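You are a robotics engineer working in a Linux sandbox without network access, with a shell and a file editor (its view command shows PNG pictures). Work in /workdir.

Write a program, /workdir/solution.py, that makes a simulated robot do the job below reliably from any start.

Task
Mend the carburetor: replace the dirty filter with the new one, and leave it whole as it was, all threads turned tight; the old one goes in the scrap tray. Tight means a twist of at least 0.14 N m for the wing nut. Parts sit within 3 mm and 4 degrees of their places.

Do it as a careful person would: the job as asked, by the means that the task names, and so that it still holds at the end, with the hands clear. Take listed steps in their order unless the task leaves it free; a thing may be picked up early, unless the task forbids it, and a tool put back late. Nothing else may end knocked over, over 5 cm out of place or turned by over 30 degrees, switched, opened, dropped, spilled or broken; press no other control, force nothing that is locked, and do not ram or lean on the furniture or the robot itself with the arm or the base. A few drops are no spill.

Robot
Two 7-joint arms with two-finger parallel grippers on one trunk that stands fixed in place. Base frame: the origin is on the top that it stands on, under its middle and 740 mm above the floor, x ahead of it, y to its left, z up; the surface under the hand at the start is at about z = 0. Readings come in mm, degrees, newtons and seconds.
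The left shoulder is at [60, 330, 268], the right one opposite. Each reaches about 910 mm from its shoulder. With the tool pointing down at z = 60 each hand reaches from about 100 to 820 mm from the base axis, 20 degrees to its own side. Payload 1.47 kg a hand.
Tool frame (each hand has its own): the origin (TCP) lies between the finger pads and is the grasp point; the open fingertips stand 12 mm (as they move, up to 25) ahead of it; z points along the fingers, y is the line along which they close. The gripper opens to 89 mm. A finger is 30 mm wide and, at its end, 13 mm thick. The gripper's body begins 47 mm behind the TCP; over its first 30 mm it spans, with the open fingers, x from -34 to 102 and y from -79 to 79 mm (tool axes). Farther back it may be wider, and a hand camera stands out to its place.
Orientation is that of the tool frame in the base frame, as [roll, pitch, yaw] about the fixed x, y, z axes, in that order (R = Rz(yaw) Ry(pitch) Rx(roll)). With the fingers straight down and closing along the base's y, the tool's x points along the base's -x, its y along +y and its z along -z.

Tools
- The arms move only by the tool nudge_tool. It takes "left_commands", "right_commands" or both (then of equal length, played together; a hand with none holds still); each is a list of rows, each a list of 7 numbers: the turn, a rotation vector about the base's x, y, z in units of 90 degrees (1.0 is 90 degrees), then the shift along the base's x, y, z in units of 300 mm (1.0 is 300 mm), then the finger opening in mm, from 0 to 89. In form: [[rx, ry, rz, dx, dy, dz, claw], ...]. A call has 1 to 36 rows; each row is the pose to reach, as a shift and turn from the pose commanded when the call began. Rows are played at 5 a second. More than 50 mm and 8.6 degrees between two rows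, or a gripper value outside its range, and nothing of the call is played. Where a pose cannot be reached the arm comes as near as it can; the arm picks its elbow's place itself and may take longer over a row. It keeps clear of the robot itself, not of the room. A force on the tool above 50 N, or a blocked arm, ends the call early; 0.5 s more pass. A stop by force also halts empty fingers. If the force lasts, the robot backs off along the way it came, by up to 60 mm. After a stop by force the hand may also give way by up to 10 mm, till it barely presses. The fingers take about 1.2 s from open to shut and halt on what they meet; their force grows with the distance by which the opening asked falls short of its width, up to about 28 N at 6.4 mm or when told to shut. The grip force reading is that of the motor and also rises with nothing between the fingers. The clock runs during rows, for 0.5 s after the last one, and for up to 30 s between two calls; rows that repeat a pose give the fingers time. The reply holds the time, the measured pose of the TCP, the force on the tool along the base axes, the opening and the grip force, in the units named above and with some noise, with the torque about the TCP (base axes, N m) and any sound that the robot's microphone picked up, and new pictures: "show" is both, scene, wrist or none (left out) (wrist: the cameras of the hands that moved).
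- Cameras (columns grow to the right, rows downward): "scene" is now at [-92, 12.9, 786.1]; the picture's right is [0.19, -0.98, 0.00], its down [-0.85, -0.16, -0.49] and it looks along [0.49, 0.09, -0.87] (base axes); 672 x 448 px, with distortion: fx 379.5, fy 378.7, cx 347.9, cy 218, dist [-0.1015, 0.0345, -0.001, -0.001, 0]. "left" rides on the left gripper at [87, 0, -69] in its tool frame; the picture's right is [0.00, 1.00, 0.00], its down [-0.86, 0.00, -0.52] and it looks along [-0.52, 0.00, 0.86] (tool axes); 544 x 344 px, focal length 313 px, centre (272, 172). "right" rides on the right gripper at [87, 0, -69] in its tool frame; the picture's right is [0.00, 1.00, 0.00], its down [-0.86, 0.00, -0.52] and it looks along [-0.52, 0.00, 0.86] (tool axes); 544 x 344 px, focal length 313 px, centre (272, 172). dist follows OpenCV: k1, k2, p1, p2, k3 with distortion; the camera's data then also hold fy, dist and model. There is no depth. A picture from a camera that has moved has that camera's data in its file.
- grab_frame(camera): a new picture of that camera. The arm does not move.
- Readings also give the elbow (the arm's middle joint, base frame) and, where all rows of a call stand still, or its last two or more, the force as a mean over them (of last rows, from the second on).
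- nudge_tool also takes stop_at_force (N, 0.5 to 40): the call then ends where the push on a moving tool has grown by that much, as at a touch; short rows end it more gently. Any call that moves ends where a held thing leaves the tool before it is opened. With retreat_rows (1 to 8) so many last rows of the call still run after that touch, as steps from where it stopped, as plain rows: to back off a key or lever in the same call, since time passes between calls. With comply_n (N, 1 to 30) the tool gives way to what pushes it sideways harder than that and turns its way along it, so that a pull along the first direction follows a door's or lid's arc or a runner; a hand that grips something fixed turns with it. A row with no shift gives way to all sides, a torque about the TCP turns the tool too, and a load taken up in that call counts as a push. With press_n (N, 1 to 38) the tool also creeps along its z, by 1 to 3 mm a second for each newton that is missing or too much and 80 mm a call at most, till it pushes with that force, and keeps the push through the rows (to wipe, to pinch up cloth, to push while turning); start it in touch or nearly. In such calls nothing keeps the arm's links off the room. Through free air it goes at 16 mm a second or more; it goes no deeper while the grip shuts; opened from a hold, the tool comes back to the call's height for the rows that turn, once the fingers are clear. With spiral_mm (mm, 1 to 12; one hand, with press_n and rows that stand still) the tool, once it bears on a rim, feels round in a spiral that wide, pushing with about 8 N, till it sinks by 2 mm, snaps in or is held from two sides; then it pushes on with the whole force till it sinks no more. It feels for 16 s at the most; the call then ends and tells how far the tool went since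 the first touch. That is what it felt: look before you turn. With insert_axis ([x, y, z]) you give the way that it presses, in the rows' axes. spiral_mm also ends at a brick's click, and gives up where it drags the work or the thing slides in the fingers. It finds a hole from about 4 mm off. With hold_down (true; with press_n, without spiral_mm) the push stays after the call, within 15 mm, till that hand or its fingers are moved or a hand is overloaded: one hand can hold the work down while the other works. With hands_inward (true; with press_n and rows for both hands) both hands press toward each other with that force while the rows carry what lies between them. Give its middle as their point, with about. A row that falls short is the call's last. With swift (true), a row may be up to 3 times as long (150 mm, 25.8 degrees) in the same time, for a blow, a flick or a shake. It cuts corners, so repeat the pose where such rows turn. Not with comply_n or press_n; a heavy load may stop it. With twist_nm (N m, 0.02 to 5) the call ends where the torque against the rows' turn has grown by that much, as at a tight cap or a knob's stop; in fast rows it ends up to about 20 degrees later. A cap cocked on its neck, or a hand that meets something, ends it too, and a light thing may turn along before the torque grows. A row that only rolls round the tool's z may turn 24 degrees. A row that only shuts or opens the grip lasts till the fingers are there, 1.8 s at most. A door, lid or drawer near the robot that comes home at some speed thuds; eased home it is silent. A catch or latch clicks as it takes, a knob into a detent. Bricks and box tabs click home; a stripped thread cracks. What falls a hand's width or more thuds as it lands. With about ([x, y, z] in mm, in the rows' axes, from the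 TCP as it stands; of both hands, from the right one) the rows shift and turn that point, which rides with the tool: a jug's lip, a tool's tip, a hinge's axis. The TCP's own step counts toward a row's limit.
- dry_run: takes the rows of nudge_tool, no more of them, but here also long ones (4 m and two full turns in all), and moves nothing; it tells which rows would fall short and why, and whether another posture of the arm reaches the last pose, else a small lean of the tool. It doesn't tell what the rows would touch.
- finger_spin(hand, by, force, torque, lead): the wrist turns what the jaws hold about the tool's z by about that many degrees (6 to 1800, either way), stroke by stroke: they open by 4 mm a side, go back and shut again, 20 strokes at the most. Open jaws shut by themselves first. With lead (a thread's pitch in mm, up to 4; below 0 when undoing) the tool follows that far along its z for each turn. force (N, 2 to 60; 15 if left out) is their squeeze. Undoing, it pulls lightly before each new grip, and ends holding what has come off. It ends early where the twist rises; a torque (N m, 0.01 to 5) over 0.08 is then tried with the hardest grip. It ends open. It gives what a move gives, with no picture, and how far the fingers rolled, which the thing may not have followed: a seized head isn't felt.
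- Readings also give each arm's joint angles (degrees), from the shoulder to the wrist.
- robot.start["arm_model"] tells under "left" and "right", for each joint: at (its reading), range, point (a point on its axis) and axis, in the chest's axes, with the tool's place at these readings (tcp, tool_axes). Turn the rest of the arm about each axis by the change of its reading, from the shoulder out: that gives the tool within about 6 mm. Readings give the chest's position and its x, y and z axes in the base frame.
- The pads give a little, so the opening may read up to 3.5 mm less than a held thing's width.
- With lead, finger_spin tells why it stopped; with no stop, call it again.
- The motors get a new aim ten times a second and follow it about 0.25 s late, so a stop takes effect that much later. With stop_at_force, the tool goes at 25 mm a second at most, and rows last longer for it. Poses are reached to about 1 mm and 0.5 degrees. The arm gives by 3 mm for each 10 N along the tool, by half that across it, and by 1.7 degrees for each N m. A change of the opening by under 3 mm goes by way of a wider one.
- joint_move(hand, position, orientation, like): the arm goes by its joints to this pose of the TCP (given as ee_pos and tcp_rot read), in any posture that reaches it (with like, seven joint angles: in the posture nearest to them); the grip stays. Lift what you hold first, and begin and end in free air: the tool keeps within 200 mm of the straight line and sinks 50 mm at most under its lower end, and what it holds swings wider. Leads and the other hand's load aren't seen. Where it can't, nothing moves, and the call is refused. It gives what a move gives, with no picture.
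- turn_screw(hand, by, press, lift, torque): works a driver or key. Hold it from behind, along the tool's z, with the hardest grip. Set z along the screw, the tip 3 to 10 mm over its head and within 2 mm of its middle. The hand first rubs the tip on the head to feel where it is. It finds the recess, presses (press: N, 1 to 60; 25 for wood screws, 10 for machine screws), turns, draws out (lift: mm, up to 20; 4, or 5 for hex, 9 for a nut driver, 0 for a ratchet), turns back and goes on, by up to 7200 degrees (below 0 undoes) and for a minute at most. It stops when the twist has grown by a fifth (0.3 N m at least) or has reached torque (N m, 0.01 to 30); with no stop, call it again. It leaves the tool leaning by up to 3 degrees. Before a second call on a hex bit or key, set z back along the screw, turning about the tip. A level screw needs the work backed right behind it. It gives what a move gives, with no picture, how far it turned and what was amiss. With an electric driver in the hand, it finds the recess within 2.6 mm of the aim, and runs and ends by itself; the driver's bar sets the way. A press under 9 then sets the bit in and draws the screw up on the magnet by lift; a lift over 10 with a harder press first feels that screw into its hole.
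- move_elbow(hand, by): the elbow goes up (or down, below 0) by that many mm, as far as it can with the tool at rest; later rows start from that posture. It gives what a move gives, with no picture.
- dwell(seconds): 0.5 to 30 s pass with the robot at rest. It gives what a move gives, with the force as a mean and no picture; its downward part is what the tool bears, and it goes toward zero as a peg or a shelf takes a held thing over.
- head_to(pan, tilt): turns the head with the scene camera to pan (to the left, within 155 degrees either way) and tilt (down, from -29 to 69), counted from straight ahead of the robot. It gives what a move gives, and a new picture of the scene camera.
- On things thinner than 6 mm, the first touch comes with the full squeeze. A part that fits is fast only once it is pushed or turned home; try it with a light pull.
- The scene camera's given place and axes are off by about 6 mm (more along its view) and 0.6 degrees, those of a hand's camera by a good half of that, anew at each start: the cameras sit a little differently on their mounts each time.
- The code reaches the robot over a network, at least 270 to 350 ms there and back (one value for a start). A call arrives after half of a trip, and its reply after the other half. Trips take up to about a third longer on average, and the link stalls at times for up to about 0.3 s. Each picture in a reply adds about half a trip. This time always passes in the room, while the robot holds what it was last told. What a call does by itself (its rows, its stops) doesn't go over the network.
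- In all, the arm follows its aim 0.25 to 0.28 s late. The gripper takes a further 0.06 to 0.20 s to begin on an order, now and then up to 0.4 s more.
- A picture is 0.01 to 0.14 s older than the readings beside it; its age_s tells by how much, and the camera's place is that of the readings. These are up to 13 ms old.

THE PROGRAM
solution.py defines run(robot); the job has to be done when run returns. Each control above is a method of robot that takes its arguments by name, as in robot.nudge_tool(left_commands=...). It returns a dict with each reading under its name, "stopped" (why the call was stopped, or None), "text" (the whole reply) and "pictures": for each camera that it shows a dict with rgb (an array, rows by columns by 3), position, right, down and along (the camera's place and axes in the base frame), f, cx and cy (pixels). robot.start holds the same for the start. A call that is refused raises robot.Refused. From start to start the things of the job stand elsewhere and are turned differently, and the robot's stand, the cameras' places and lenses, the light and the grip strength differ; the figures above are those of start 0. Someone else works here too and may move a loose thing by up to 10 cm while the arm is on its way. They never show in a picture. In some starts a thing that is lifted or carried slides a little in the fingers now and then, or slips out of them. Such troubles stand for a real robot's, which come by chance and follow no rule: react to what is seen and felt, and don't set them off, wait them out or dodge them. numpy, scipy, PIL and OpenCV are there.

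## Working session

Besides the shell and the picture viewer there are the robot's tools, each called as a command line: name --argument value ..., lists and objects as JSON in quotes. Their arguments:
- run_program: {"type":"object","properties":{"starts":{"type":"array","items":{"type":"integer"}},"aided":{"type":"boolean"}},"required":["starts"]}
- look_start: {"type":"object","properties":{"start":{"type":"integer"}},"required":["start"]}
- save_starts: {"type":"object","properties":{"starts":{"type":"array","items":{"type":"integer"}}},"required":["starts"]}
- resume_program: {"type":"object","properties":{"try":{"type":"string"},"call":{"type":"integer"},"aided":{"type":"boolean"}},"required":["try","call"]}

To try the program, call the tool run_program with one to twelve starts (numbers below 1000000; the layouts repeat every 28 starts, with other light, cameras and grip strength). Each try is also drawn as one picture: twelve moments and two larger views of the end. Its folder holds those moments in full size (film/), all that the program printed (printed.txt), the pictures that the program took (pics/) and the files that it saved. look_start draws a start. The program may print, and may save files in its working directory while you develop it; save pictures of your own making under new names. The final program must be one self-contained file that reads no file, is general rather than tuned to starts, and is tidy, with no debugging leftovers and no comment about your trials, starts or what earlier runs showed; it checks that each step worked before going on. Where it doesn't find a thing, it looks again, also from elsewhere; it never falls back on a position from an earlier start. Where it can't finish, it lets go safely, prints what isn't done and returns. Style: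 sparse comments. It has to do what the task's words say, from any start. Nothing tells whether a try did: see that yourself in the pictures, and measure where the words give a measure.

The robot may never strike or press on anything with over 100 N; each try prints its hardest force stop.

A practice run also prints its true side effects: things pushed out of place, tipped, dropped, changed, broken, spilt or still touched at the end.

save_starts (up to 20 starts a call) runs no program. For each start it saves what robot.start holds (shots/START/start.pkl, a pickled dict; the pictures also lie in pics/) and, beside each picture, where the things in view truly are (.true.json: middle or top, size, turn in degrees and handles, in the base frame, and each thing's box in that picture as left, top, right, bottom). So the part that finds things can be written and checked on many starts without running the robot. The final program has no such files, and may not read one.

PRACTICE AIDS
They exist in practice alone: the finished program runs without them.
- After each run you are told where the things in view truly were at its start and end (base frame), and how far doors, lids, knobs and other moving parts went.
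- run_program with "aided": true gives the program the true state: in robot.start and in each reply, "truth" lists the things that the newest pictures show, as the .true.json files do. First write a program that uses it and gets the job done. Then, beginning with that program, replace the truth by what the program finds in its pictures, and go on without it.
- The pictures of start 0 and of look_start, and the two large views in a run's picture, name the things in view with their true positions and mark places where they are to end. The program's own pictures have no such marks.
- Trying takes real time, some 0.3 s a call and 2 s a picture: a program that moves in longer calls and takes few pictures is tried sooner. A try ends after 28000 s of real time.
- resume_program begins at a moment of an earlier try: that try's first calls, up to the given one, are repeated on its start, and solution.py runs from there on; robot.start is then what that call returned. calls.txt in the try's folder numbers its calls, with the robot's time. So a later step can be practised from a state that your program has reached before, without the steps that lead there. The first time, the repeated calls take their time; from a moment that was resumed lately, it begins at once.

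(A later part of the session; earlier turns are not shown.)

run_program --starts '[0,2,3,4,9,14,21,26]' --aided true

```text
start 0: the program ran to its end; ended at 176 s after 84 calls; force stops 0; side effects: air nut is still touched; picture: runs/019_start0/film.png
truly, at the start (base frame, mm): new filter middle [353.0, -87.0, 25.0], turned -36.0 degrees; air cleaner top middle [300.0, 80.0, 159.0], turned 90.0 degrees; wing nut middle [300.0, 80.0, 184.0], turned 90.0 degrees; dirty filter middle [300.0, 80.0, 123.0], turned 90.0 degrees; air scrap top [280.0, 360.0, 4.0], turned 90.0 degrees
truly, at the end (base frame, mm): new filter middle [353.0, -87.0, 25.0], turned -36.0 degrees; air cleaner top middle [300.0, 80.0, 159.0], turned 90.0 degrees; wing nut middle [113.0, 140.0, 244.0], turned -117.0 degrees; dirty filter middle [300.0, 80.0, 123.0], turned 90.0 degrees; air scrap top [280.0, 360.0, 4.0], turned 90.0 degrees; scrap tray middle [280.0, 360.0, 18.0], turned 90.0 degrees
by 18.0 mm and 0.0 degrees)
  pic 7 scene
free_spot [ 95.4 144.6   0. ] wing nut [113.7 140.9 232.3] yaw -117 tilt 0.1 e0.71 c1.00 s1.00 TRUE [113.0, 140.0, 244.0] yaw -117.0 tilt 0 err [ 0.7  0.9 -2.2]
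  . r nudge 2  [113.7, 140.9, 259.8] a-117 l0 w 14.3 F [ 0.9  0.7 -0.5] Mz -0.02 j3 45 j7 21 el 63 t 169.6
     >> right hand out of reach, approached as far as the arm can: row 1 (row 1: the arm would meet the other arm; short by 19.0 mm and 0.0 degrees)
  pic 8 scene
free_spot [ 95.4 144.6   0. ] wing nut [113.7 140.9 232.3] yaw -117 tilt 0.1 e0.71 c1.00 s1.00 TRUE [113.0, 140.0, 244.0] yaw -117.0 tilt 0 err [ 0.7  0.9 -2.2]
  . r nudge 2  [113.7, 140.9, 259.8] a-117 l0 w 14.3 F [ 0.  -0.3 -0.1] Mz 0.0 j3 45 j7 21 el 63 t 171.3
     >> right hand out of reach, approached as far as the arm can: row 1 (row 1: the arm would meet the other arm; short by 18.0 mm and 0.0 degrees)
recover RAISED Stuck('the hand cannot get clear')
Stopped: the hand cannot get clear. Not done: take the wing nut off, take the lid off, scrap the dirty filter, fit the new filter, put the lid on, tighten the wing nut.
  pic 9 scene
free_spot [ 95.4 144.6   0. ] wing nut [113.7 140.9 232.3] yaw -117 tilt 0.1 e0.71 c1.00 s1.00 TRUE [113.0, 140.0, 244.0] yaw -117.0 tilt 0 err [ 0.7  0.9 -2.2]
  . r nudge 2  [113.7, 140.9, 259.8] a-117 l0 w 14.3 F [-0.3  0.2 -1.1] Mz -0.02 j3 45 j7 21 el 63 t 172.9
     >> right hand out of reach, approached as far as the arm can: row 1 (row 1: the arm would meet the other arm; short by 19.0 mm and 0.0 degrees)
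  pic 10 scene
free_spot [ 95.4 144.6   0. ] wing nut [113.7 140.9 232.3] yaw -117 tilt 0.1 e0.71 c1.00 s1.00 TRUE [113.0, 140.0, 244.0] yaw -117.0 tilt 0 err [ 0.7  0.9 -2.2]
  . r nudge 2  [113.7, 140.9, 259.8] a-117 l0 w 14.3 F [0.1 0.4 0.3] Mz -0.04 j3 45 j7 21 el 63 t 174.6
     >> right hand out of reach, approached as far as the arm can: row 1 (row 1: the arm would meet the other arm; short by 18.0 mm and 0.0 degrees)
  pic 11 scene
free_spot [ 95.4 144.6   0. ] wing nut [113.7 140.9 232.3] yaw -117 tilt 0.1 e0.71 c1.00 s1.00 TRUE [113.0, 140.0, 244.0] yaw -117.0 tilt 0 err [ 0.7  0.9 -2.2]
  . r nudge 2  [113.7, 140.9, 259.8] a-117 l0 w 14.3 F [-0.7  0.4 -0.8] Mz 0.01 j3 45 j7 21 el 63 t 176.3
     >> right hand out of reach, approached as far as the arm can: row 1 (row 1: the arm would meet the other arm; short by 19.0 mm and 0.0 degrees)
recover RAISED Stuck('the hand cannot get clear')
The hands are not clear: the hand cannot get clear.

start 2: the program ran to its end; ended at 223 s after 106 calls; force stops 0; side effects: air lid is still touched; picture: runs/019_start2/film.png
truly, at the start (base frame, mm): new filter middle [201.0, -141.0, 25.0], turned 35.0 degrees; air cleaner top middle [300.0, 130.0, 159.0], turned 90.0 degrees; wing nut middle [300.0, 130.0, 184.0], turned 90.0 degrees; dirty filter middle [300.0, 130.0, 123.0], turned 90.0 degrees; air scrap top [280.0, 410.0, 4.0], turned 90.0 degrees; scrap tray middle [280.0, 410.0, 18.0], turned 90.0 degrees
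truly, at the end (base frame, mm): new filter middle [201.0, -141.0, 25.0], turned 35.0 degrees; air cleaner top middle [143.0, 154.0, 234.0], turned 79.0 degrees; wing nut middle [365.0, -73.0, 10.0], turned -105.0 degrees; dirty filter middle [300.0, 130.0, 123.0], turned 90.0 degrees; scrap tray middle [280.0, 410.0, 18.0], turned 90.0 degrees
: row 1 (row 1: the arm would meet the other arm; short by 34.0 mm and 3.0 degrees)
  pic 12 scene
free_spot [-64.8 174.6   0. ] lid [143.  153.7 219.2] yaw -11 tilt 0.1 e0.87 c1.00 s1.00 TRUE [143.0, 154.0, 234.0] yaw 79.0 tilt 5 err [ 0.  -0.3  0.7]
  . r nudge 7  [142.7, 153.1, 259.0] a-116 l0 w 46.1 F [ 1.1 -1.6 -2.3] Mz -0.04 j3 41 j7 18 el 81 t 215.9
     >> right hand out of reach, approached as far as the arm can: row 1 (row 1: the arm would meet the other arm; short by 35.0 mm and 3.0 degrees)
  pic 13 scene
free_spot [-64.8 174.6   0. ] lid [143.  153.7 219.2] yaw -11 tilt 0.1 e0.87 c1.00 s1.00 TRUE [143.0, 154.0, 234.0] yaw 79.0 tilt 5 err [ 0.  -0.3  0.7]
  . r nudge 7  [142.7, 153.1, 259.0] a-116 l0 w 46.1 F [ 1.3 -1.4 -3.2] Mz 0.0 j3 41 j7 18 el 81 t 217.6
     >> right hand out of reach, approached as far as the arm can: row 1 (row 1: the arm would meet the other arm; short by 34.0 mm and 3.0 degrees)
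recover RAISED Stuck('the hand cannot get clear')
Stopped: the hand cannot get clear. Not done: take the lid off, scrap the dirty filter, fit the new filter, put the lid on, tighten the wing nut.
  pic 14 scene
free_spot [-64.8 174.6   0. ] lid [143.  153.7 219.2] yaw -11 tilt 0.1 e0.87 c1.00 s1.00 TRUE [143.0, 154.0, 234.0] yaw 79.0 tilt 5 err [ 0.  -0.3  0.7]
  . r nudge 7  [142.7, 153.1, 259.1] a-116 l0 w 46.1 F [ 0.2 -0.7 -3.5] Mz -0.02 j3 41 j7 18 el 81 t 219.3
     >> right hand out of reach, approached as far as the arm can: row 1 (row 1: the arm would meet the other arm; short by 35.0 mm and 3.0 degrees)
  pic 15 scene
free_spot [-64.8 174.6   0. ] lid [143.  153.7 219.3] yaw -11 tilt 0.1 e0.87 c1.00 s1.00 TRUE [143.0, 154.0, 234.0] yaw 79.0 tilt 5 err [ 0.  -0.3  0.8]
  . r nudge 7  [142.7, 153.1, 259.1] a-116 l0 w 46.1 F [ 0.  -1.1 -3.6] Mz -0.07 j3 41 j7 18 el 81 t 221.1
     >> right hand out of reach, approached as far as the arm can: row 1 (row 1: the arm would meet the other arm; short by 34.0 mm and 3.0 degrees)
  pic 16 scene
free_spot [-64.8 174.6   0. ] lid [143.  153.7 219.3] yaw -11 tilt 0.1 e0.87 c1.00 s1.00 TRUE [143.0, 154.0, 234.0] yaw 79.0 tilt 5 err [ 0.  -0.3  0.8]
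  . r nudge 7  [142.7, 153.1, 259.1] a-116 l0 w 46.1 F [-0.6 -0.3 -3.3] Mz -0.02 j3 41 j7 18 el 81 t 222.9
     >> right hand out of reach, approached as far as the arm can: row 1 (row 1: the arm would meet the other arm; short by 34.0 mm and 3.0 degrees)
recover RAISED Stuck('the hand cannot get clear')
The hands are not clear: the hand cannot get clear.

start 3: the program ran to its end; ended at 164 s after 77 calls; force stops 0; side effects: air nut is still touched; picture: runs/019_start3/film.png
truly, at the start (base frame, mm): new filter middle [292.0, -227.0, 25.0], turned -101.0 degrees; air cleaner top middle [300.0, 30.0, 159.0], turned 90.0 degrees; wing nut middle [300.0, 30.0, 184.0], turned 90.0 degrees; dirty filter middle [300.0, 30.0, 123.0], turned 90.0 degrees; air scrap top [280.0, 310.0, 4.0], turned 90.0 degrees; scrap tray middle [280.0, 310.0, 18.0], turned 90.0 degrees
truly, at the end (base frame, mm): new filter middle [292.0, -227.0, 25.0], turned -101.0 degrees; air cleaner top middle [300.0, 30.0, 159.0], turned 90.0 degrees; wing nut middle [137.0, 101.0, 245.0], turned 90.0 degrees; dirty filter middle [300.0, 30.0, 123.0], turned 90.0 degrees; air scrap top [280.0, 310.0, 4.0], turned 90.0 degrees; scrap tray middle [280.0, 310.0, 18.0], turned 90.0 degrees
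er arm; short by 20.0 mm and 0.0 degrees)
  pic 7 scene
free_spot [ 95.1 104.3   0. ] wing nut [136.4 102.5 233.7] yaw -89 tilt 0.0 e0.68 c0.99 s1.00 TRUE [137.0, 101.0, 245.0] yaw 90.0 tilt 0 err [-0.6  1.5 -1.8]
  . r nudge 3  [136.5, 102.5, 261.2] a-89 l0 w 14.5 F [-1.3 -0.1  1.1] Mz 0.01 j3 55 j7 -20 el 14 t 157.0
     >> right hand out of reach, approached as far as the arm can: row 1 (row 1: the arm would meet the other arm; short by 21.0 mm and 0.0 degrees)
  pic 8 scene
free_spot [ 95.1 104.3   0. ] wing nut [136.5 102.5 233.7] yaw -89 tilt 0.0 e0.68 c0.99 s1.00 TRUE [137.0, 101.0, 245.0] yaw 90.0 tilt 0 err [-0.5  1.5 -1.8]
  . r nudge 3  [136.5, 102.5, 261.2] a-89 l0 w 14.5 F [ 0.  -0.2 -0.9] Mz 0.0 j3 55 j7 -20 el 14 t 158.7
     >> right hand out of reach, approached as far as the arm can: row 1 (row 1: the arm would meet the other arm; short by 21.0 mm and 0.0 degrees)
recover RAISED Stuck('the hand cannot get clear')
Stopped: the hand cannot get clear. Not done: take the wing nut off, take the lid off, scrap the dirty filter, fit the new filter, put the lid on, tighten the wing nut.
  pic 9 scene
free_spot [ 90.1 104.3   0. ] wing nut [136.5 102.5 233.7] yaw -89 tilt 0.0 e0.68 c0.99 s1.00 TRUE [137.0, 101.0, 245.0] yaw 90.0 tilt 0 err [-0.5  1.5 -1.8]
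  . r nudge 3  [136.5, 102.5, 261.2] a-89 l0 w 14.5 F [ 0.   0.1 -0.6] Mz 0.0 j3 55 j7 -20 el 14 t 160.4
     >> right hand out of reach, approached as far as the arm can: row 1 (row 1: the arm would meet the other arm; short by 25.0 mm and 0.0 degrees)
  pic 10 scene
free_spot [ 95.1 104.3   0. ] wing nut [136.5 102.5 233.7] yaw -89 tilt 0.0 e0.68 c0.99 s1.00 TRUE [137.0, 101.0, 245.0] yaw 90.0 tilt 0 err [-0.5  1.5 -1.8]
  . r nudge 3  [136.5, 102.5, 261.2] a-89 l0 w 14.5 F [ 0.1 -0.4 -0.1] Mz -0.01 j3 55 j7 -20 el 14 t 162.0
     >> right hand out of reach, approached as far as the arm can: row 1 (row 1: the arm would meet the other arm; short by 20.0 mm and 0.0 degrees)
  pic 11 scene
free_spot [ 95.1 104.3   0. ] wing nut [136.5 102.5 233.7] yaw -89 tilt 0.0 e0.68 c0.99 s1.00 TRUE [137.0, 101.0, 245.0] yaw 90.0 tilt 0 err [-0.5  1.5 -1.8]
  . r nudge 3  [136.5, 102.5, 261.2] a-89 l0 w 14.5 F [-0.2  0.1 -0.2] Mz -0.02 j3 55 j7 -20 el 14 t 163.7
     >> right hand out of reach, approached as far as the arm can: row 1 (row 1: the arm would meet the other arm; short by 21.0 mm and 0.0 degrees)
recover RAISED Stuck('the hand cannot get clear')
The hands are not clear: the hand cannot get clear.

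start 4: the program ran to its end; ended at 182 s after 84 calls; force stops 0; side effects: air nut is still touched; picture: runs/019_start4/film.png
truly, at the start (base frame, mm): new filter middle [285.0, -148.0, 25.0], turned 154.0 degrees; air cleaner top middle [300.0, 30.0, 159.0], turned 90.0 degrees; wing nut middle [300.0, 30.0, 184.0], turned 90.0 degrees; dirty filter middle [300.0, 30.0, 123.0], turned 90.0 degrees; air scrap top [280.0, 310.0, 4.0], turned 90.0 degrees; scrap tray middle [280.0, 310.0, 18.0], turned 90.0 degrees
truly, at the end (base frame, mm): new filter middle [285.0, -148.0, 25.0], turned 154.0 degrees; air cleaner top middle [300.0, 30.0, 159.0], turned 90.0 degrees; wing nut middle [136.0, 133.0, 246.0], turned -104.0 degrees; dirty filter middle [300.0, 30.0, 123.0], turned 90.0 degrees; air scrap top [280.0, 310.0, 4.0], turned 90.0 degrees; scrap tray middle [280.0, 310.0, 18.0], turned 90.0 degrees; degreaser jug middle [-90.0, 470.0, 135.0], turned 98.0 degrees
short by 21.0 mm and 0.0 degrees)
  pic 7 scene
free_spot [115.2 139.3   0. ] wing nut [135.  131.2 232.3] yaw -104 tilt 0.1 e0.70 c1.00 s1.00 TRUE [136.0, 133.0, 246.0] yaw -104.0 tilt 0 err [-1.  -1.8 -4.2]
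  . r nudge 2  [135.0, 131.2, 259.8] a-104 l0 w 14.5 F [-0.2 -0.4 -0.4] Mz 0.02 j3 48 j7 3 el 57 t 174.5
     >> right hand out of reach, approached as far as the arm can: row 1 (row 1: the arm would meet the other arm; short by 21.0 mm and 0.0 degrees)
  pic 8 scene
free_spot [115.2 139.3   0. ] wing nut [135.  131.2 232.3] yaw -104 tilt 0.1 e0.70 c1.00 s1.00 TRUE [136.0, 133.0, 246.0] yaw -104.0 tilt 0 err [-1.  -1.8 -4.2]
  . r nudge 2  [135.0, 131.2, 259.8] a-104 l0 w 14.5 F [-0.3 -0.6  0.1] Mz 0.0 j3 48 j7 3 el 57 t 176.2
     >> right hand out of reach, approached as far as the arm can: row 1 (row 1: the arm would meet the other arm; short by 21.0 mm and 0.0 degrees)
recover RAISED Stuck('the hand cannot get clear')
Stopped: the hand cannot get clear. Not done: take the wing nut off, take the lid off, scrap the dirty filter, fit the new filter, put the lid on, tighten the wing nut.
  pic 9 scene
free_spot [115.2 139.3   0. ] wing nut [135.  131.2 232.3] yaw -104 tilt 0.1 e0.70 c1.00 s1.00 TRUE [136.0, 133.0, 246.0] yaw -104.0 tilt 0 err [-1.  -1.8 -4.2]
  . r nudge 2  [135.0, 131.2, 259.8] a-104 l0 w 14.5 F [-0.3  0.  -0.7] Mz 0.03 j3 48 j7 3 el 57 t 177.9
     >> right hand out of reach, approached as far as the arm can: row 1 (row 1: the arm would meet the other arm; short by 21.0 mm and 0.0 degrees)
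  pic 10 scene
free_spot [115.2 139.3   0. ] wing nut [135.  131.2 232.3] yaw -104 tilt 0.1 e0.70 c1.00 s1.00 TRUE [136.0, 133.0, 246.0] yaw -104.0 tilt 0 err [-1.  -1.8 -4.2]
  . r nudge 2  [135.0, 131.2, 259.8] a-104 l0 w 14.5 F [-0.6  0.   0.1] Mz 0.0 j3 48 j7 3 el 57 t 179.7
     >> right hand out of reach, approached as far as the arm can: row 1 (row 1: the arm would meet the other arm; short by 20.0 mm and 0.0 degrees)
  pic 11 scene
free_spot [115.2 139.3   0. ] wing nut [135.  131.2 232.3] yaw -104 tilt 0.1 e0.70 c1.00 s1.00 TRUE [136.0, 133.0, 246.0] yaw -104.0 tilt 0 err [-1.  -1.8 -4.2]
  . r nudge 2  [135.0, 131.2, 259.8] a-104 l0 w 14.5 F [ 0.4 -0.4 -0.1] Mz 0.01 j3 48 j7 3 el 57 t 181.5
     >> right hand out of reach, approached as far as the arm can: row 1 (row 1: the arm would meet the other arm; short by 22.0 mm and 0.0 degrees)
recover RAISED Stuck('the hand cannot get clear')
The hands are not clear: the hand cannot get clear.

start 9: the program ran to its end; ended at 215 s after 106 calls; force stops 0; side effects: air lid is still touched; picture: runs/019_start9/film.png
truly, at the start (base frame, mm): new filter middle [180.0, -174.0, 25.0], turned 90.0 degrees; air cleaner top middle [300.0, 130.0, 159.0], turned 90.0 degrees; wing nut middle [300.0, 130.0, 184.0], turned 90.0 degrees; dirty filter middle [300.0, 130.0, 123.0], turned 90.0 degrees; air scrap top [280.0, 410.0, 4.0], turned 90.0 degrees; scrap tray middle [280.0, 410.0, 18.0], turned 90.0 degrees
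truly, at the end (base frame, mm): new filter middle [180.0, -174.0, 25.0], turned 90.0 degrees; air cleaner top middle [145.0, 154.0, 236.0], turned 79.0 degrees; wing nut middle [366.0, -76.0, 10.0], turned -106.0 degrees; dirty filter middle [300.0, 130.0, 123.0], turned 90.0 degrees; scrap tray middle [280.0, 410.0, 18.0], turned 90.0 degrees
 can: row 1 (row 1: the arm would meet the other arm; short by 32.0 mm and 3.0 degrees)
  pic 12 scene
free_spot [-60.4 174.5   0. ] lid [144.8 153.8 221. ] yaw -10 tilt 0.5 e0.91 c1.00 s1.00 TRUE [145.0, 154.0, 236.0] yaw 79.0 tilt 5 err [-0.3 -0.1  0.5]
  . r nudge 7  [144.5, 153.9, 260.8] a-115 l0 w 46.3 F [-0.2 -1.1 -3.3] Mz 0.01 j3 40 j7 18 el 86 t 208.5
     >> right hand out of reach, approached as far as the arm can: row 1 (row 1: the arm would meet the other arm; short by 34.0 mm and 3.0 degrees)
  pic 13 scene
free_spot [-60.4 174.5   0. ] lid [144.8 153.8 221. ] yaw -10 tilt 0.5 e0.91 c1.00 s1.00 TRUE [145.0, 154.0, 236.0] yaw 79.0 tilt 5 err [-0.3 -0.1  0.5]
  . r nudge 7  [144.5, 153.9, 260.8] a-115 l0 w 46.3 F [ 0.6  0.  -2.5] Mz 0.0 j3 40 j7 18 el 86 t 210.3
     >> right hand out of reach, approached as far as the arm can: row 1 (row 1: the arm would meet the other arm; short by 34.0 mm and 3.0 degrees)
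recover RAISED Stuck('the hand cannot get clear')
Stopped: the hand cannot get clear. Not done: take the lid off, scrap the dirty filter, fit the new filter, put the lid on, tighten the wing nut.
  pic 14 scene
free_spot [-60.4 174.5   0. ] lid [144.8 153.8 221. ] yaw -10 tilt 0.5 e0.91 c1.00 s1.00 TRUE [145.0, 154.0, 236.0] yaw 79.0 tilt 5 err [-0.3 -0.1  0.5]
  . r nudge 7  [144.5, 153.9, 260.8] a-115 l0 w 46.3 F [-0.1 -0.1 -3.3] Mz 0.05 j3 40 j7 18 el 86 t 211.9
     >> right hand out of reach, approached as far as the arm can: row 1 (row 1: the arm would meet the other arm; short by 34.0 mm and 3.0 degrees)
  pic 15 scene
free_spot [-60.4 174.5   0. ] lid [144.8 153.8 221. ] yaw -10 tilt 0.5 e0.91 c1.00 s1.00 TRUE [145.0, 154.0, 236.0] yaw 79.0 tilt 5 err [-0.3 -0.1  0.5]
  . r nudge 7  [144.5, 153.9, 260.8] a-115 l0 w 46.3 F [ 1.  -0.9 -3.5] Mz 0.06 j3 40 j7 18 el 86 t 213.4
     >> right hand out of reach, approached as far as the arm can: row 1 (row 1: the arm would meet the other arm; short by 32.0 mm and 3.0 degrees)
  pic 16 scene
free_spot [-60.4 174.5   0. ] lid [144.8 153.8 221. ] yaw -10 tilt 0.5 e0.91 c1.00 s1.00 TRUE [145.0, 154.0, 236.0] yaw 79.0 tilt 5 err [-0.3 -0.1  0.5]
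  . r nudge 7  [144.5, 153.9, 260.9] a-115 l0 w 46.3 F [-0.3 -1.  -3.2] Mz 0.01 j3 40 j7 18 el 86 t 215.0
     >> right hand out of reach, approached as far as the arm can: row 1 (row 1: the arm would meet the other arm; short by 34.0 mm and 3.0 degrees)
recover RAISED Stuck('the hand cannot get clear')
The hands are not clear: the hand cannot get clear.

start 14: the program ran to its end; ended at 10 s after 5 calls; force stops 0; side effects: none; picture: runs/019_start14/film.png
truly, at the start (base frame, mm): new filter middle [238.0, -242.0, 25.0], turned 151.0 degrees; air cleaner top middle [300.0, 30.0, 159.0], turned 90.0 degrees; wing nut middle [300.0, 30.0, 184.0], turned 90.0 degrees; dirty filter middle [300.0, 30.0, 123.0], turned 90.0 degrees; air scrap top [280.0, 310.0, 4.0], turned 90.0 degrees
truly, at the end (base frame, mm): new filter middle [238.0, -242.0, 25.0], turned 151.0 degrees; air cleaner top middle [300.0, 30.0, 159.0], turned 90.0 degrees; wing nut middle [300.0, 30.0, 184.0], turned 90.0 degrees; dirty filter middle [300.0, 30.0, 123.0], turned 90.0 degrees; air scrap top [280.0, 310.0, 4.0], turned 90.0 degrees
  . l joint 0  [396.0, 565.3, 380.0] a105 l0 w 88.8 F [ 0.5 -0.3 -0.4] Mz 0.0 j3 -3 j7 -109 el 49 t 3.5
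  . r joint 0  [395.6, -565.3, 379.4] a-105 l0 w 89.1 F [-0.4 -0.7 -0.6] Mz 0.0 j3 -2 j7 -109 el 46 t 6.5
  pic 0 scene
calibrate RAISED Refused('89.1 is not a number from 0 to 89')
Stopped: 89.1 is not a number from 0 to 89. Not done: find the carburetor, take the wing nut off, take the lid off, scrap the dirty filter, fit the new filter, put the lid on, tighten the wing nut.
  . r joint 0  [395.8, -565.0, 379.5] a-105 l0 w 89.1 F [0.6 0.8 0.4] Mz 0.0 j3 -2 j7 -109 el 46 t 9.6

start 21: the program ran to its end; ended at 210 s after 104 calls; force stops 0; side effects: air lid is still touched; picture: runs/019_start21/film.png
truly, at the start (base frame, mm): new filter middle [296.0, -294.0, 25.0], turned -161.0 degrees; air cleaner top middle [300.0, 30.0, 159.0], turned 90.0 degrees; wing nut middle [300.0, 30.0, 184.0], turned 90.0 degrees; dirty filter middle [300.0, 30.0, 123.0], turned 90.0 degrees; air scrap top [280.0, 310.0, 4.0], turned 90.0 degrees; scrap tray middle [280.0, 310.0, 18.0], turned 90.0 degrees
truly, at the end (base frame, mm): new filter middle [296.0, -294.0, 25.0], turned -161.0 degrees; air cleaner top middle [108.0, 145.0, 234.0], turned 51.0 degrees; wing nut middle [425.0, -141.0, 10.0], turned -90.0 degrees; dirty filter middle [300.0, 30.0, 123.0], turned 90.0 degrees; air scrap top [280.0, 310.0, 4.0], turned 90.0 degrees; scrap tray middle [280.0, 310.0, 18.0], turned 90.0 degrees; degreaser jug middle [-90.0, 470.0, 135.0], turned 98.0 degrees
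an: row 1 (row 1: the arm would meet the other arm; short by 28.0 mm and 8.0 degrees)
  pic 12 scene
free_spot [-59.6 179.9   0. ] lid [107.  144.2 218.2] yaw -39 tilt 0.4 e0.90 c1.00 s1.00 TRUE [107.0, 144.0, 234.0] yaw 51.0 tilt 4 err [ 0.   0.3 -0.3]
  . r nudge 7  [106.6, 143.9, 257.2] a-129 l0 w 43.2 F [-0.5 -1.6 -4.9] Mz 0.05 j3 60 j7 35 el 68 t 203.5
     >> right hand out of reach, approached as far as the arm can: row 1 (row 1: the arm would meet the other arm; short by 27.0 mm and 8.0 degrees)
  pic 13 scene
free_spot [-59.6 179.9   0. ] lid [107.  144.2 218.2] yaw -39 tilt 0.4 e0.90 c1.00 s1.00 TRUE [107.0, 144.0, 234.0] yaw 51.0 tilt 4 err [ 0.   0.3 -0.3]
  . r nudge 7  [106.6, 143.9, 257.2] a-129 l0 w 43.2 F [-0.2 -2.4 -5.5] Mz 0.07 j3 60 j7 35 el 68 t 205.1
     >> right hand out of reach, approached as far as the arm can: row 1 (row 1: the arm would meet the other arm; short by 27.0 mm and 8.0 degrees)
recover RAISED Stuck('the hand cannot get clear')
Stopped: the hand cannot get clear. Not done: take the lid off, scrap the dirty filter, fit the new filter, put the lid on, tighten the wing nut.
  pic 14 scene
free_spot [-59.6 179.9   0. ] lid [107.  144.2 218.2] yaw -39 tilt 0.4 e0.90 c1.00 s1.00 TRUE [107.0, 144.0, 234.0] yaw 51.0 tilt 4 err [ 0.   0.3 -0.3]
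  . r nudge 7  [106.6, 143.9, 257.2] a-129 l0 w 43.2 F [ 0.5 -2.6 -4.1] Mz 0.05 j3 60 j7 35 el 68 t 206.8
     >> right hand out of reach, approached as far as the arm can: row 1 (row 1: the arm would meet the other arm; short by 28.0 mm and 8.0 degrees)
  pic 15 scene
free_spot [-59.6 179.9   0. ] lid [107.  144.2 218.2] yaw -39 tilt 0.4 e0.90 c1.00 s1.00 TRUE [107.0, 144.0, 234.0] yaw 51.0 tilt 4 err [ 0.   0.3 -0.3]
  . r nudge 7  [106.6, 143.9, 257.2] a-129 l0 w 43.2 F [ 0.7 -1.2 -5.4] Mz 0.07 j3 60 j7 35 el 68 t 208.5
     >> right hand out of reach, approached as far as the arm can: row 1 (row 1: the arm would meet the other arm; short by 28.0 mm and 8.0 degrees)
  pic 16 scene
free_spot [-59.6 179.9   0. ] lid [107.  144.2 218.2] yaw -39 tilt 0.4 e0.90 c1.00 s1.00 TRUE [107.0, 144.0, 234.0] yaw 51.0 tilt 4 err [ 0.   0.3 -0.3]
  . r nudge 7  [106.9, 144.4, 257.3] a-129 l1 w 43.2 F [ 0.3 -4.1 -4.8] Mz -0.07 j3 61 j7 35 el 74 t 210.1
     >> right hand out of reach, approached as far as the arm can: row 1 (row 1: the arm would meet the other arm; short by 25.0 mm and 7.0 degrees)
recover RAISED Stuck('the hand cannot get clear')
The hands are not clear: the hand cannot get clear.

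start 26: the program ran to its end; ended at 377 s after 168 calls; force stops 0; side effects: none; picture: runs/019_start26/film.png
truly, at the start (base frame, mm): new filter middle [133.0, -163.0, 25.0], turned -102.0 degrees; air cleaner top middle [300.0, 30.0, 159.0], turned 90.0 degrees; wing nut middle [300.0, 30.0, 184.0], turned 90.0 degrees; dirty filter middle [300.0, 30.0, 123.0], turned 90.0 degrees; air scrap top [280.0, 310.0, 4.0], turned 90.0 degrees
truly, at the end (base frame, mm): new filter middle [133.0, -163.0, 25.0], turned -102.0 degrees; air cleaner top middle [380.0, -469.0, 16.0], turned 90.0 degrees; wing nut middle [381.0, -170.0, 10.0], turned 75.0 degrees; dirty filter middle [279.0, 310.0, 29.0], turned -14.0 degrees; air scrap top [280.0, 310.0, 4.0], turned 90.0 degrees; coolant bottle middle [-90.0, -430.0, 113.0], turned 84.0 degrees
] a149 l0 w 79.5 F [-0.1  0.3 -0.4] Mz -0.01 j3 48 j7 55 el 145 t 345.6
     >> left hand out of reach, approached as far as the arm can: row 24 (row 24: the arm would meet the other arm; short by 19.0 mm and 1.0 degrees)
find RAISED Slipped('fell short')
Trying again: fell short.
  . l nudge 2  [197.4, -198.6, 261.8] a149 l0 w 88.7 F [-0.  -0.   0.1] Mz 0.0 j3 48 j7 55 el 144 t 347.2
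recover  
  . l nudge 3  [197.3, -198.7, 321.5] a149 l0 w 88.7 F [-0.2  0.1 -0.1] Mz -0.03 j3 48 j7 54 el 137 t 348.7
  . l joint 0  [395.5, 565.5, 379.4] a105 l0 w 88.7 F [-1.   0.3 -0.1] Mz 0.03 j3 -2 j7 -110 el 47 t 352.9
  pic 28 scene
  search new filter [ 129.3 -175.2    0. ] t0 e1.00 c1.00 s1.00 sc0.37 | [ 129.3 -175.3    0. ] t0 e1.00 c1.00 s1.00 sc0.37 | [ 100.3 -140.2   98. ] t0 e0.66 c0.56 s1.00 sc0.19 0.5s
  . l nudge 25  [197.3, -199.0, 262.8] a149 l0 w 79.5 F [-0.6  0.4  0.6] Mz -0.01 j3 48 j7 55 el 144 t 359.8
     >> left hand out of reach, approached as far as the arm can: row 24 (row 24: the arm would meet the other arm; short by 17.0 mm and 1.0 degrees)
find RAISED Slipped('fell short')
Trying again: fell short.
  . l nudge 2  [197.5, -198.9, 263.0] a149 l0 w 89.0 F [ 0.1  0.2 -0.3] Mz 0.0 j3 48 j7 55 el 144 t 361.3
recover  
  . l nudge 3  [197.6, -199.4, 318.8] a149 l0 w 89.0 F [ 0.4 -0.1 -0.6] Mz -0.03 j3 48 j7 54 el 143 t 362.7
  . l joint 0  [395.4, 565.5, 380.4] a105 l0 w 89.0 F [ 0.2 -1.1  0.3] Mz -0.01 j3 -4 j7 -109 el 48 t 366.9
  pic 29 scene
  search new filter [ 129.3 -175.4    0. ] t0 e1.00 c1.00 s1.00 sc0.37 | [ 129.3 -175.4    0. ] t0 e1.00 c1.00 s1.00 sc0.37 | [  89.2 -154.1   98. ] t0 e0.66 c0.59 s1.00 sc0.20 0.7s
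  . l nudge 25  [197.3, -199.1, 262.5] a150 l0 w 79.6 F [ 0.4 -0.3 -0.5] Mz 0.0 j3 48 j7 55 el 142 t 373.9
     >> left hand out of reach, approached as far as the arm can: row 24 (row 24: the arm would meet the other arm; short by 16.0 mm and 1.0 degrees)
find RAISED Slipped('fell short')
Trying again: fell short.
  . l nudge 2  [197.3, -199.0, 262.6] a150 l0 w 88.6 F [ 0.2 -0.   0.1] Mz 0.04 j3 48 j7 55 el 142 t 375.6
recover  
Stopped: the new filter will not go to its place. Not done: fit the new filter, put the lid on, tighten the wing nut.
  . l nudge 3  [197.1, -198.9, 264.9] a150 l0 w 88.6 F [0.7 0.5 0.8] Mz -0.01 j3 48 j7 55 el 144 t 376.6
     >> left hand out of reach, approached as far as the arm can: row 1 (row 1: the arm would meet the other arm; short by 26.0 mm and 0.0 degrees)
The hands are not clear: fell short.
```

```bash
cd /workdir; for d in runs/019*; do echo $d $(stat -c %y $d/solution.py | cut -c12-19) $(stat -c %y $d/printed.txt | cut -c12-19) $(tail -1 $d/calls.txt | cut -c1-60); done; for s in 0 2 3 4 9 21 26; do echo == $s; grep -E "^(calibrate|check_hold|Trying|track|lower|nut_on|settle|free_spot)|ELBOW|leant" runs/019_start$s/printed.txt | cut -c1-175 | awk '!(/^free_spot/ && seen[$2]++)' | head -$([ $s = 26 ] && echo 30 || echo 9); done
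```

```text
runs/019_start0 12:42:53 12:50:44 84 176.3 s nudge_tool
runs/019_start14 12:43:33 12:43:59 4 9.6 s joint_move
runs/019_start2 12:42:52 12:51:44 106 222.9 s nudge_tool
runs/019_start21 12:42:54 12:51:33 104 210.1 s nudge_tool
runs/019_start26 12:43:34 12:57:05 168 376.6 s nudge_tool
runs/019_start3 12:43:36 12:50:28 77 163.7 s nudge_tool
runs/019_start4 12:42:53 12:50:48 84 181.5 s nudge_tool
runs/019_start9 12:43:39 12:51:42 106 215.0 s nudge_tool
== 0
calibrate  right mount [-1.68, -0.88, 2.19, -0.01, 0.15, 0.09] stud [300.36, 79.57, 0.0]
nut_on_stud True wing nut [300.5  79.7 173. ] yaw 90 tilt 0.0 e0.71 c1.00 s1.00 TRUE [300.0, 80.0, 184.0] yaw 90.0 tilt 0 err [ 0.5 -0.3 -1.5]
free_spot [ 95.4 144.6   0. ] wing nut [301.6  78.5 189.1] yaw -90 tilt 0.0 e0.71 c1.00 s1.00 TRUE [302.0, 78.0, 201.0] yaw -90.0 tilt 0 err [-0.4  0.5 -2.4]
Trying again: fell short.
== 2
calibrate  right mount [1.95, 0.11, 4.91, 0.02, -0.08, -0.04] stud [300.24, 129.62, 0.0]
nut_on_stud True wing nut [300.4 129.6 173.4] yaw 90 tilt 0.0 e0.66 c1.00 s1.00 TRUE [300.0, 130.0, 184.0] yaw 90.0 tilt 0 err [ 0.4 -0.4 -1.1]
free_spot [365.2 -75.4   0. ] wing nut [299.8 129.8 189.9] yaw -90 tilt 0.0 e0.66 c1.00 s1.00 TRUE [300.0, 130.0, 201.0] yaw -91.0 tilt 0 err [-0.2 -0.2 -1.6]
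check_hold  wing nut [364.9 -75.3 231.8] yaw -105 tilt 1.6 e0.71 c1.00 s1.00 TRUE [365.0, -74.0, 243.0] yaw -105.0 tilt 0 err [-0.1 -1.6 -1.7] off [-1.1  0.5 27.5]
lower -1.6 wing nut [365.2 -74.5  -1.6] yaw -105 tilt 1.6 e0.71 c1.00 s1.00 TRUE [365.0, -73.0, 10.0] yaw -105.0 tilt 0 err [ 0.2 -1.8 -2.1]
settle True wing nut [365.6 -71.9   0. ] yaw 76 tilt 0.0 e0.72 c1.00 s1.00 TRUE [365.0, -73.0, 10.0] yaw -105.0 tilt 0 err [ 0.6  1.1 -0.5]
settle True lid [300.2 129.7 143. ] yaw 0 tilt 0.2 e0.93 c1.00 s0.86 TRUE [300.0, 130.0, 159.0] yaw 90.0 tilt 0 err [ 0.2 -0.3 -0.5]
track 0.5 lid [299.9 129.3 143. ] yaw 0 tilt 0.2 e0.87 c1.00 s1.00 TRUE [300.0, 130.0, 159.0] yaw 90.0 tilt 0 err [-0.1 -0.8 -0.5]
free_spot [ 85.2 149.6   0. ] lid [299.4 129.9 157.7] yaw 0 tilt 0.2 e0.87 c1.00 s1.00 TRUE [300.0, 130.0, 173.0] yaw 90.0 tilt 0 err [-0.6 -0.2  0.2]
== 3
calibrate  right mount [2.53, 0.56, 4.97, 0.32, -0.14, -0.09] stud [300.1, 29.32, 0.0]
nut_on_stud True wing nut [300.2  29.3 172.7] yaw 91 tilt 0.0 e0.68 c0.99 s1.00 TRUE [300.0, 30.0, 184.0] yaw 90.0 tilt 0 err [ 0.2 -0.7 -1.8]
free_spot [100.1 109.3   0. ] wing nut [299.9  27.7 188. ] yaw -89 tilt 0.0 e0.68 c0.99 s1.00 TRUE [300.0, 26.0, 199.0] yaw 90.0 tilt 0 err [-0.1  1.7 -1.5]
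Trying again: fell short.
free_spot [ 95.1 104.3   0. ] wing nut [137.2 102.6 233.8] yaw -89 tilt 0.1 e0.68 c0.99 s1.00 TRUE [137.0, 101.0, 245.0] yaw 90.0 tilt 0 err [ 0.2  1.6 -1.7]
== 4
calibrate  right mount [-0.77, -0.04, 1.08, 0.17, 0.01, 0.02] stud [300.18, 29.27, 0.0]
nut_on_stud True wing nut [300.3  29.2 173. ] yaw 89 tilt 0.0 e0.70 c1.00 s1.00 TRUE [300.0, 30.0, 184.0] yaw 90.0 tilt 0 err [ 0.3 -0.8 -1.5]
free_spot [115.2 139.3   0. ] wing nut [300.4  28.  189.2] yaw -91 tilt 0.0 e0.70 c1.00 s1.00 TRUE [300.0, 30.0, 203.0] yaw -91.0 tilt 0 err [ 0.4 -2.  -4.3]
Trying again: fell short.
== 9
calibrate  right mount [0.99, -0.58, -4.5, 0.24, 0.26, 0.09] stud [299.64, 129.51, 0.0]
nut_on_stud True wing nut [299.8 129.6 173.3] yaw 89 tilt 0.0 e0.72 c1.00 s1.00 TRUE [300.0, 130.0, 184.0] yaw 90.0 tilt 0 err [-0.2 -0.4 -1.2]
free_spot [364.6 -75.5   0. ] wing nut [299.2 128.  189.7] yaw -91 tilt 0.0 e0.72 c1.00 s1.00 TRUE [299.0, 128.0, 200.0] yaw -91.0 tilt 0 err [ 0.2  0.  -0.8]
check_hold  wing nut [363.2 -77.4 232.3] yaw -106 tilt 1.6 e0.73 c1.00 s1.00 TRUE [364.0, -77.0, 243.0] yaw -106.0 tilt 0 err [-0.8 -0.7 -1.2] off [-0.3 -0.2 28. ]
lower -1.0 wing nut [365.2 -76.8  -1. ] yaw -106 tilt 1.6 e0.73 c1.00 s1.00 TRUE [366.0, -76.0, 10.0] yaw -106.0 tilt 0 err [-0.8 -1.1 -1.5]
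settle True wing nut [365.7 -75.3   0. ] yaw 73 tilt 0.0 e0.72 c1.00 s1.00 TRUE [366.0, -76.0, 10.0] yaw -106.0 tilt 0 err [-0.3  0.7 -0.5]
settle True lid [299.5 129.7 142.8] yaw 0 tilt 0.1 e0.97 c1.00 s0.86 TRUE [300.0, 130.0, 159.0] yaw 90.0 tilt 0 err [-0.5 -0.3 -0.7]
track 0.2 lid [299.7 129.6 142.8] yaw 0 tilt 0.1 e0.91 c1.00 s1.00 TRUE [300.0, 130.0, 159.0] yaw 90.0 tilt 0 err [-0.4 -0.4 -0.7]
free_spot [ 84.6 149.5   0. ] lid [299.1 129.  157.7] yaw -0 tilt 0.1 e0.91 c1.00 s1.00 TRUE [299.0, 130.0, 173.0] yaw 90.0 tilt 0 err [ 0.1 -0.9  0.2]
== 21
calibrate  right mount [4.35, 0.03, 1.12, -0.11, -0.02, -0.05] stud [300.38, 29.86, 0.0]
nut_on_stud True wing nut [300.6  29.9 173. ] yaw 90 tilt 0.0 e0.71 c1.00 s1.00 TRUE [300.0, 30.0, 184.0] yaw 90.0 tilt 0 err [ 0.6 -0.1 -1.5]
free_spot [ 425.4 -145.1    0. ] wing nut [301.2  29.4 188.8] yaw -90 tilt 0.0 e0.71 c1.00 s1.00 TRUE [301.0, 29.0, 200.0] yaw -90.0 tilt 0 err [ 0.2  0.4 -1.7]
check_hold  wing nut [ 426.7 -150.4  231.1] yaw -90 tilt 0.6 e0.69 c1.00 s1.00 TRUE [426.0, -147.0, 245.0] yaw -90.0 tilt 0 err [ 0.7 -3.5 -4.4] off [-3.6  0.6 29.7]
lower -4.1 wing nut [ 425.4 -143.8   -4.1] yaw -90 tilt 0.6 e0.69 c1.00 s1.00 TRUE [425.0, -141.0, 10.0] yaw -90.0 tilt 0 err [ 0.4 -2.9 -4.6]
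settle True wing nut [ 424.9 -139.9    0. ] yaw 91 tilt 0.0 e0.72 c1.00 s1.00 TRUE [425.0, -141.0, 10.0] yaw -90.0 tilt 0 err [-0.1  1.1 -0.5]
settle True lid [300.4  29.7 142.8] yaw -0 tilt 0.3 e0.93 c1.00 s0.86 TRUE [300.0, 30.0, 159.0] yaw 90.0 tilt 0 err [ 0.5 -0.2 -0.7]
track 0.3 lid [300.5  29.4 142.8] yaw -0 tilt 0.3 e0.90 c1.00 s1.00 TRUE [300.0, 30.0, 159.0] yaw 90.0 tilt 0 err [ 0.5 -0.5 -0.7]
     >> the left upper arm leant on something, up to 4 N
== 26
calibrate  right mount [2.83, 1.7, -1.98, 0.05, 0.04, -0.02] stud [300.75, 29.77, 0.0]
nut_on_stud True wing nut [300.8  29.8 172.9] yaw 90 tilt 0.0 e0.70 c1.00 s1.00 TRUE [300.0, 30.0, 184.0] yaw 90.0 tilt 0 err [ 0.8 -0.2 -1.6]
free_spot [95.7 94.8  0. ] wing nut [301.6  28.6 188.6] yaw -90 tilt 0.0 e0.70 c1.00 s1.00 TRUE [301.0, 27.0, 200.0] yaw 90.0 tilt 0 err [ 0.6  1.6 -1.9]
check_hold  wing nut [102.5  92.7 234.6] yaw -89 tilt 0.3 e0.66 c1.00 s1.00 TRUE [102.0, 93.0, 245.0] yaw 90.0 tilt 0 err [ 0.6 -0.3 -0.9] off [-1.6  1.3 26.7]
Trying again: fell short.
free_spot [ 380.7 -170.2    0. ] wing nut [102.7  91.8 229.1] yaw -89 tilt 0.3 e0.66 c1.00 s1.00 TRUE [102.0, 93.0, 240.0] yaw 90.0 tilt 0 err [ 0.8 -1.2 -1.4]
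check_hold  wing nut [ 382.3 -167.6  233.1] yaw -104 tilt 1.4 e0.69 c1.00 s1.00 TRUE [382.0, -167.0, 244.0] yaw 75.0 tilt 0 err [ 0.2 -0.9 -1.4] off [-0.6  0.6 26.7]
lower -1.2 wing nut [ 381.4 -169.5   -1.2] yaw -104 tilt 1.4 e0.69 c1.00 s1.00 TRUE [381.0, -170.0, 10.0] yaw 75.0 tilt 0 err [ 0.3  0.2 -1.7]
settle True wing nut [ 382.  -169.5    0. ] yaw 76 tilt 0.0 e0.73 c1.00 s1.00 TRUE [381.0, -170.0, 10.0] yaw 75.0 tilt 0 err [ 1.   0.5 -0.5]
settle True lid [300.5  29.8 142.5] yaw -0 tilt 0.2 e0.93 c1.00 s0.86 TRUE [300.0, 30.0, 159.0] yaw 90.0 tilt 0 err [ 0.4 -0.2 -1. ]
track 0.2 lid [300.5  29.6 142.5] yaw -0 tilt 0.2 e0.91 c1.00 s0.97 TRUE [300.0, 30.0, 159.0] yaw 90.0 tilt 0 err [ 0.4 -0.4 -1. ]
check_hold  lid [ 381.5 -471.   221.2] yaw -0 tilt 0.1 e0.80 c1.00 s0.67 TRUE [381.0, -470.0, 237.0] yaw 90.0 tilt 0 err [ 0.5 -0.9 -0.3] off [ 0.   0.8 39.3]
lower -0.1 lid [ 380.5 -469.7   -0.1] yaw -0 tilt 0.1 e0.80 c1.00 s0.67 TRUE [380.0, -469.0, 16.0] yaw 90.0 tilt 0 err [ 0.5 -0.6 -0.6]
settle True lid [ 381.4 -468.9    0. ] yaw -0 tilt 0.0 e0.94 c1.00 s1.00 TRUE [380.0, -469.0, 16.0] yaw 90.0 tilt 0 err [ 1.4  0.1 -0.5]
calibrate  left mount [-0.84, -2.61, -2.25, 0.03, -0.07, -0.03] stud [300.75, 29.77, 0.0]
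settle True scrap tray [278.5 309.9   0. ] yaw 0 tilt 0.0 e0.98 c1.00 s1.00 TRUE err [-1.5 -0.1  0. ]
settle True dirty filter [300.9  30.4  97.6] yaw -0 tilt 1.0 e0.84 c1.00 s0.82 TRUE [300.0, 30.0, 123.0] yaw 90.0 tilt 0 err [ 1.3  0.4 -0.4]
track 0.9 dirty filter [300.6  29.5  97.6] yaw -0 tilt 1.0 e0.81 c1.00 s0.60 TRUE [300.0, 30.0, 123.0] yaw 90.0 tilt 0 err [ 1.  -0.5 -0.4]
check_hold  dirty filter [278.7 309.6 214. ] yaw -105 tilt 0.4 e0.76 c1.00 s0.25 TRUE [279.0, 309.0, 239.0] yaw -15.0 tilt 1 err [-0.2  0.7 -0. ] off [-1.  69.6 47.2]
track 6.8 scrap tray [278.5 309.9   0. ] yaw 0 tilt 0.0 e0.97 c0.99 s0.28 TRUE err [-1.5 -0.1  0. ]
lower -0.7 dirty filter [278.  310.5   3.7] yaw -105 tilt 0.4 e0.97 c0.99 s0.28 TRUE [278.0, 310.0, 30.0] yaw -15.0 tilt 1 err [ 0.1  0.6 -1.3]
settle True dirty filter [277.8 310.6   2.7] yaw -105 tilt 1.5 e0.95 c1.00 s1.00 TRUE [279.0, 310.0, 29.0] yaw -14.0 tilt 0 err [-0.6  0.3 -1.3]
Trying again: fell short.
Trying again: fell short.
Trying again: fell short.
Trying again: fell short.
Trying again: fell short.
Trying again: fell short.
Trying again: fell short.
Trying again: fell short.
```

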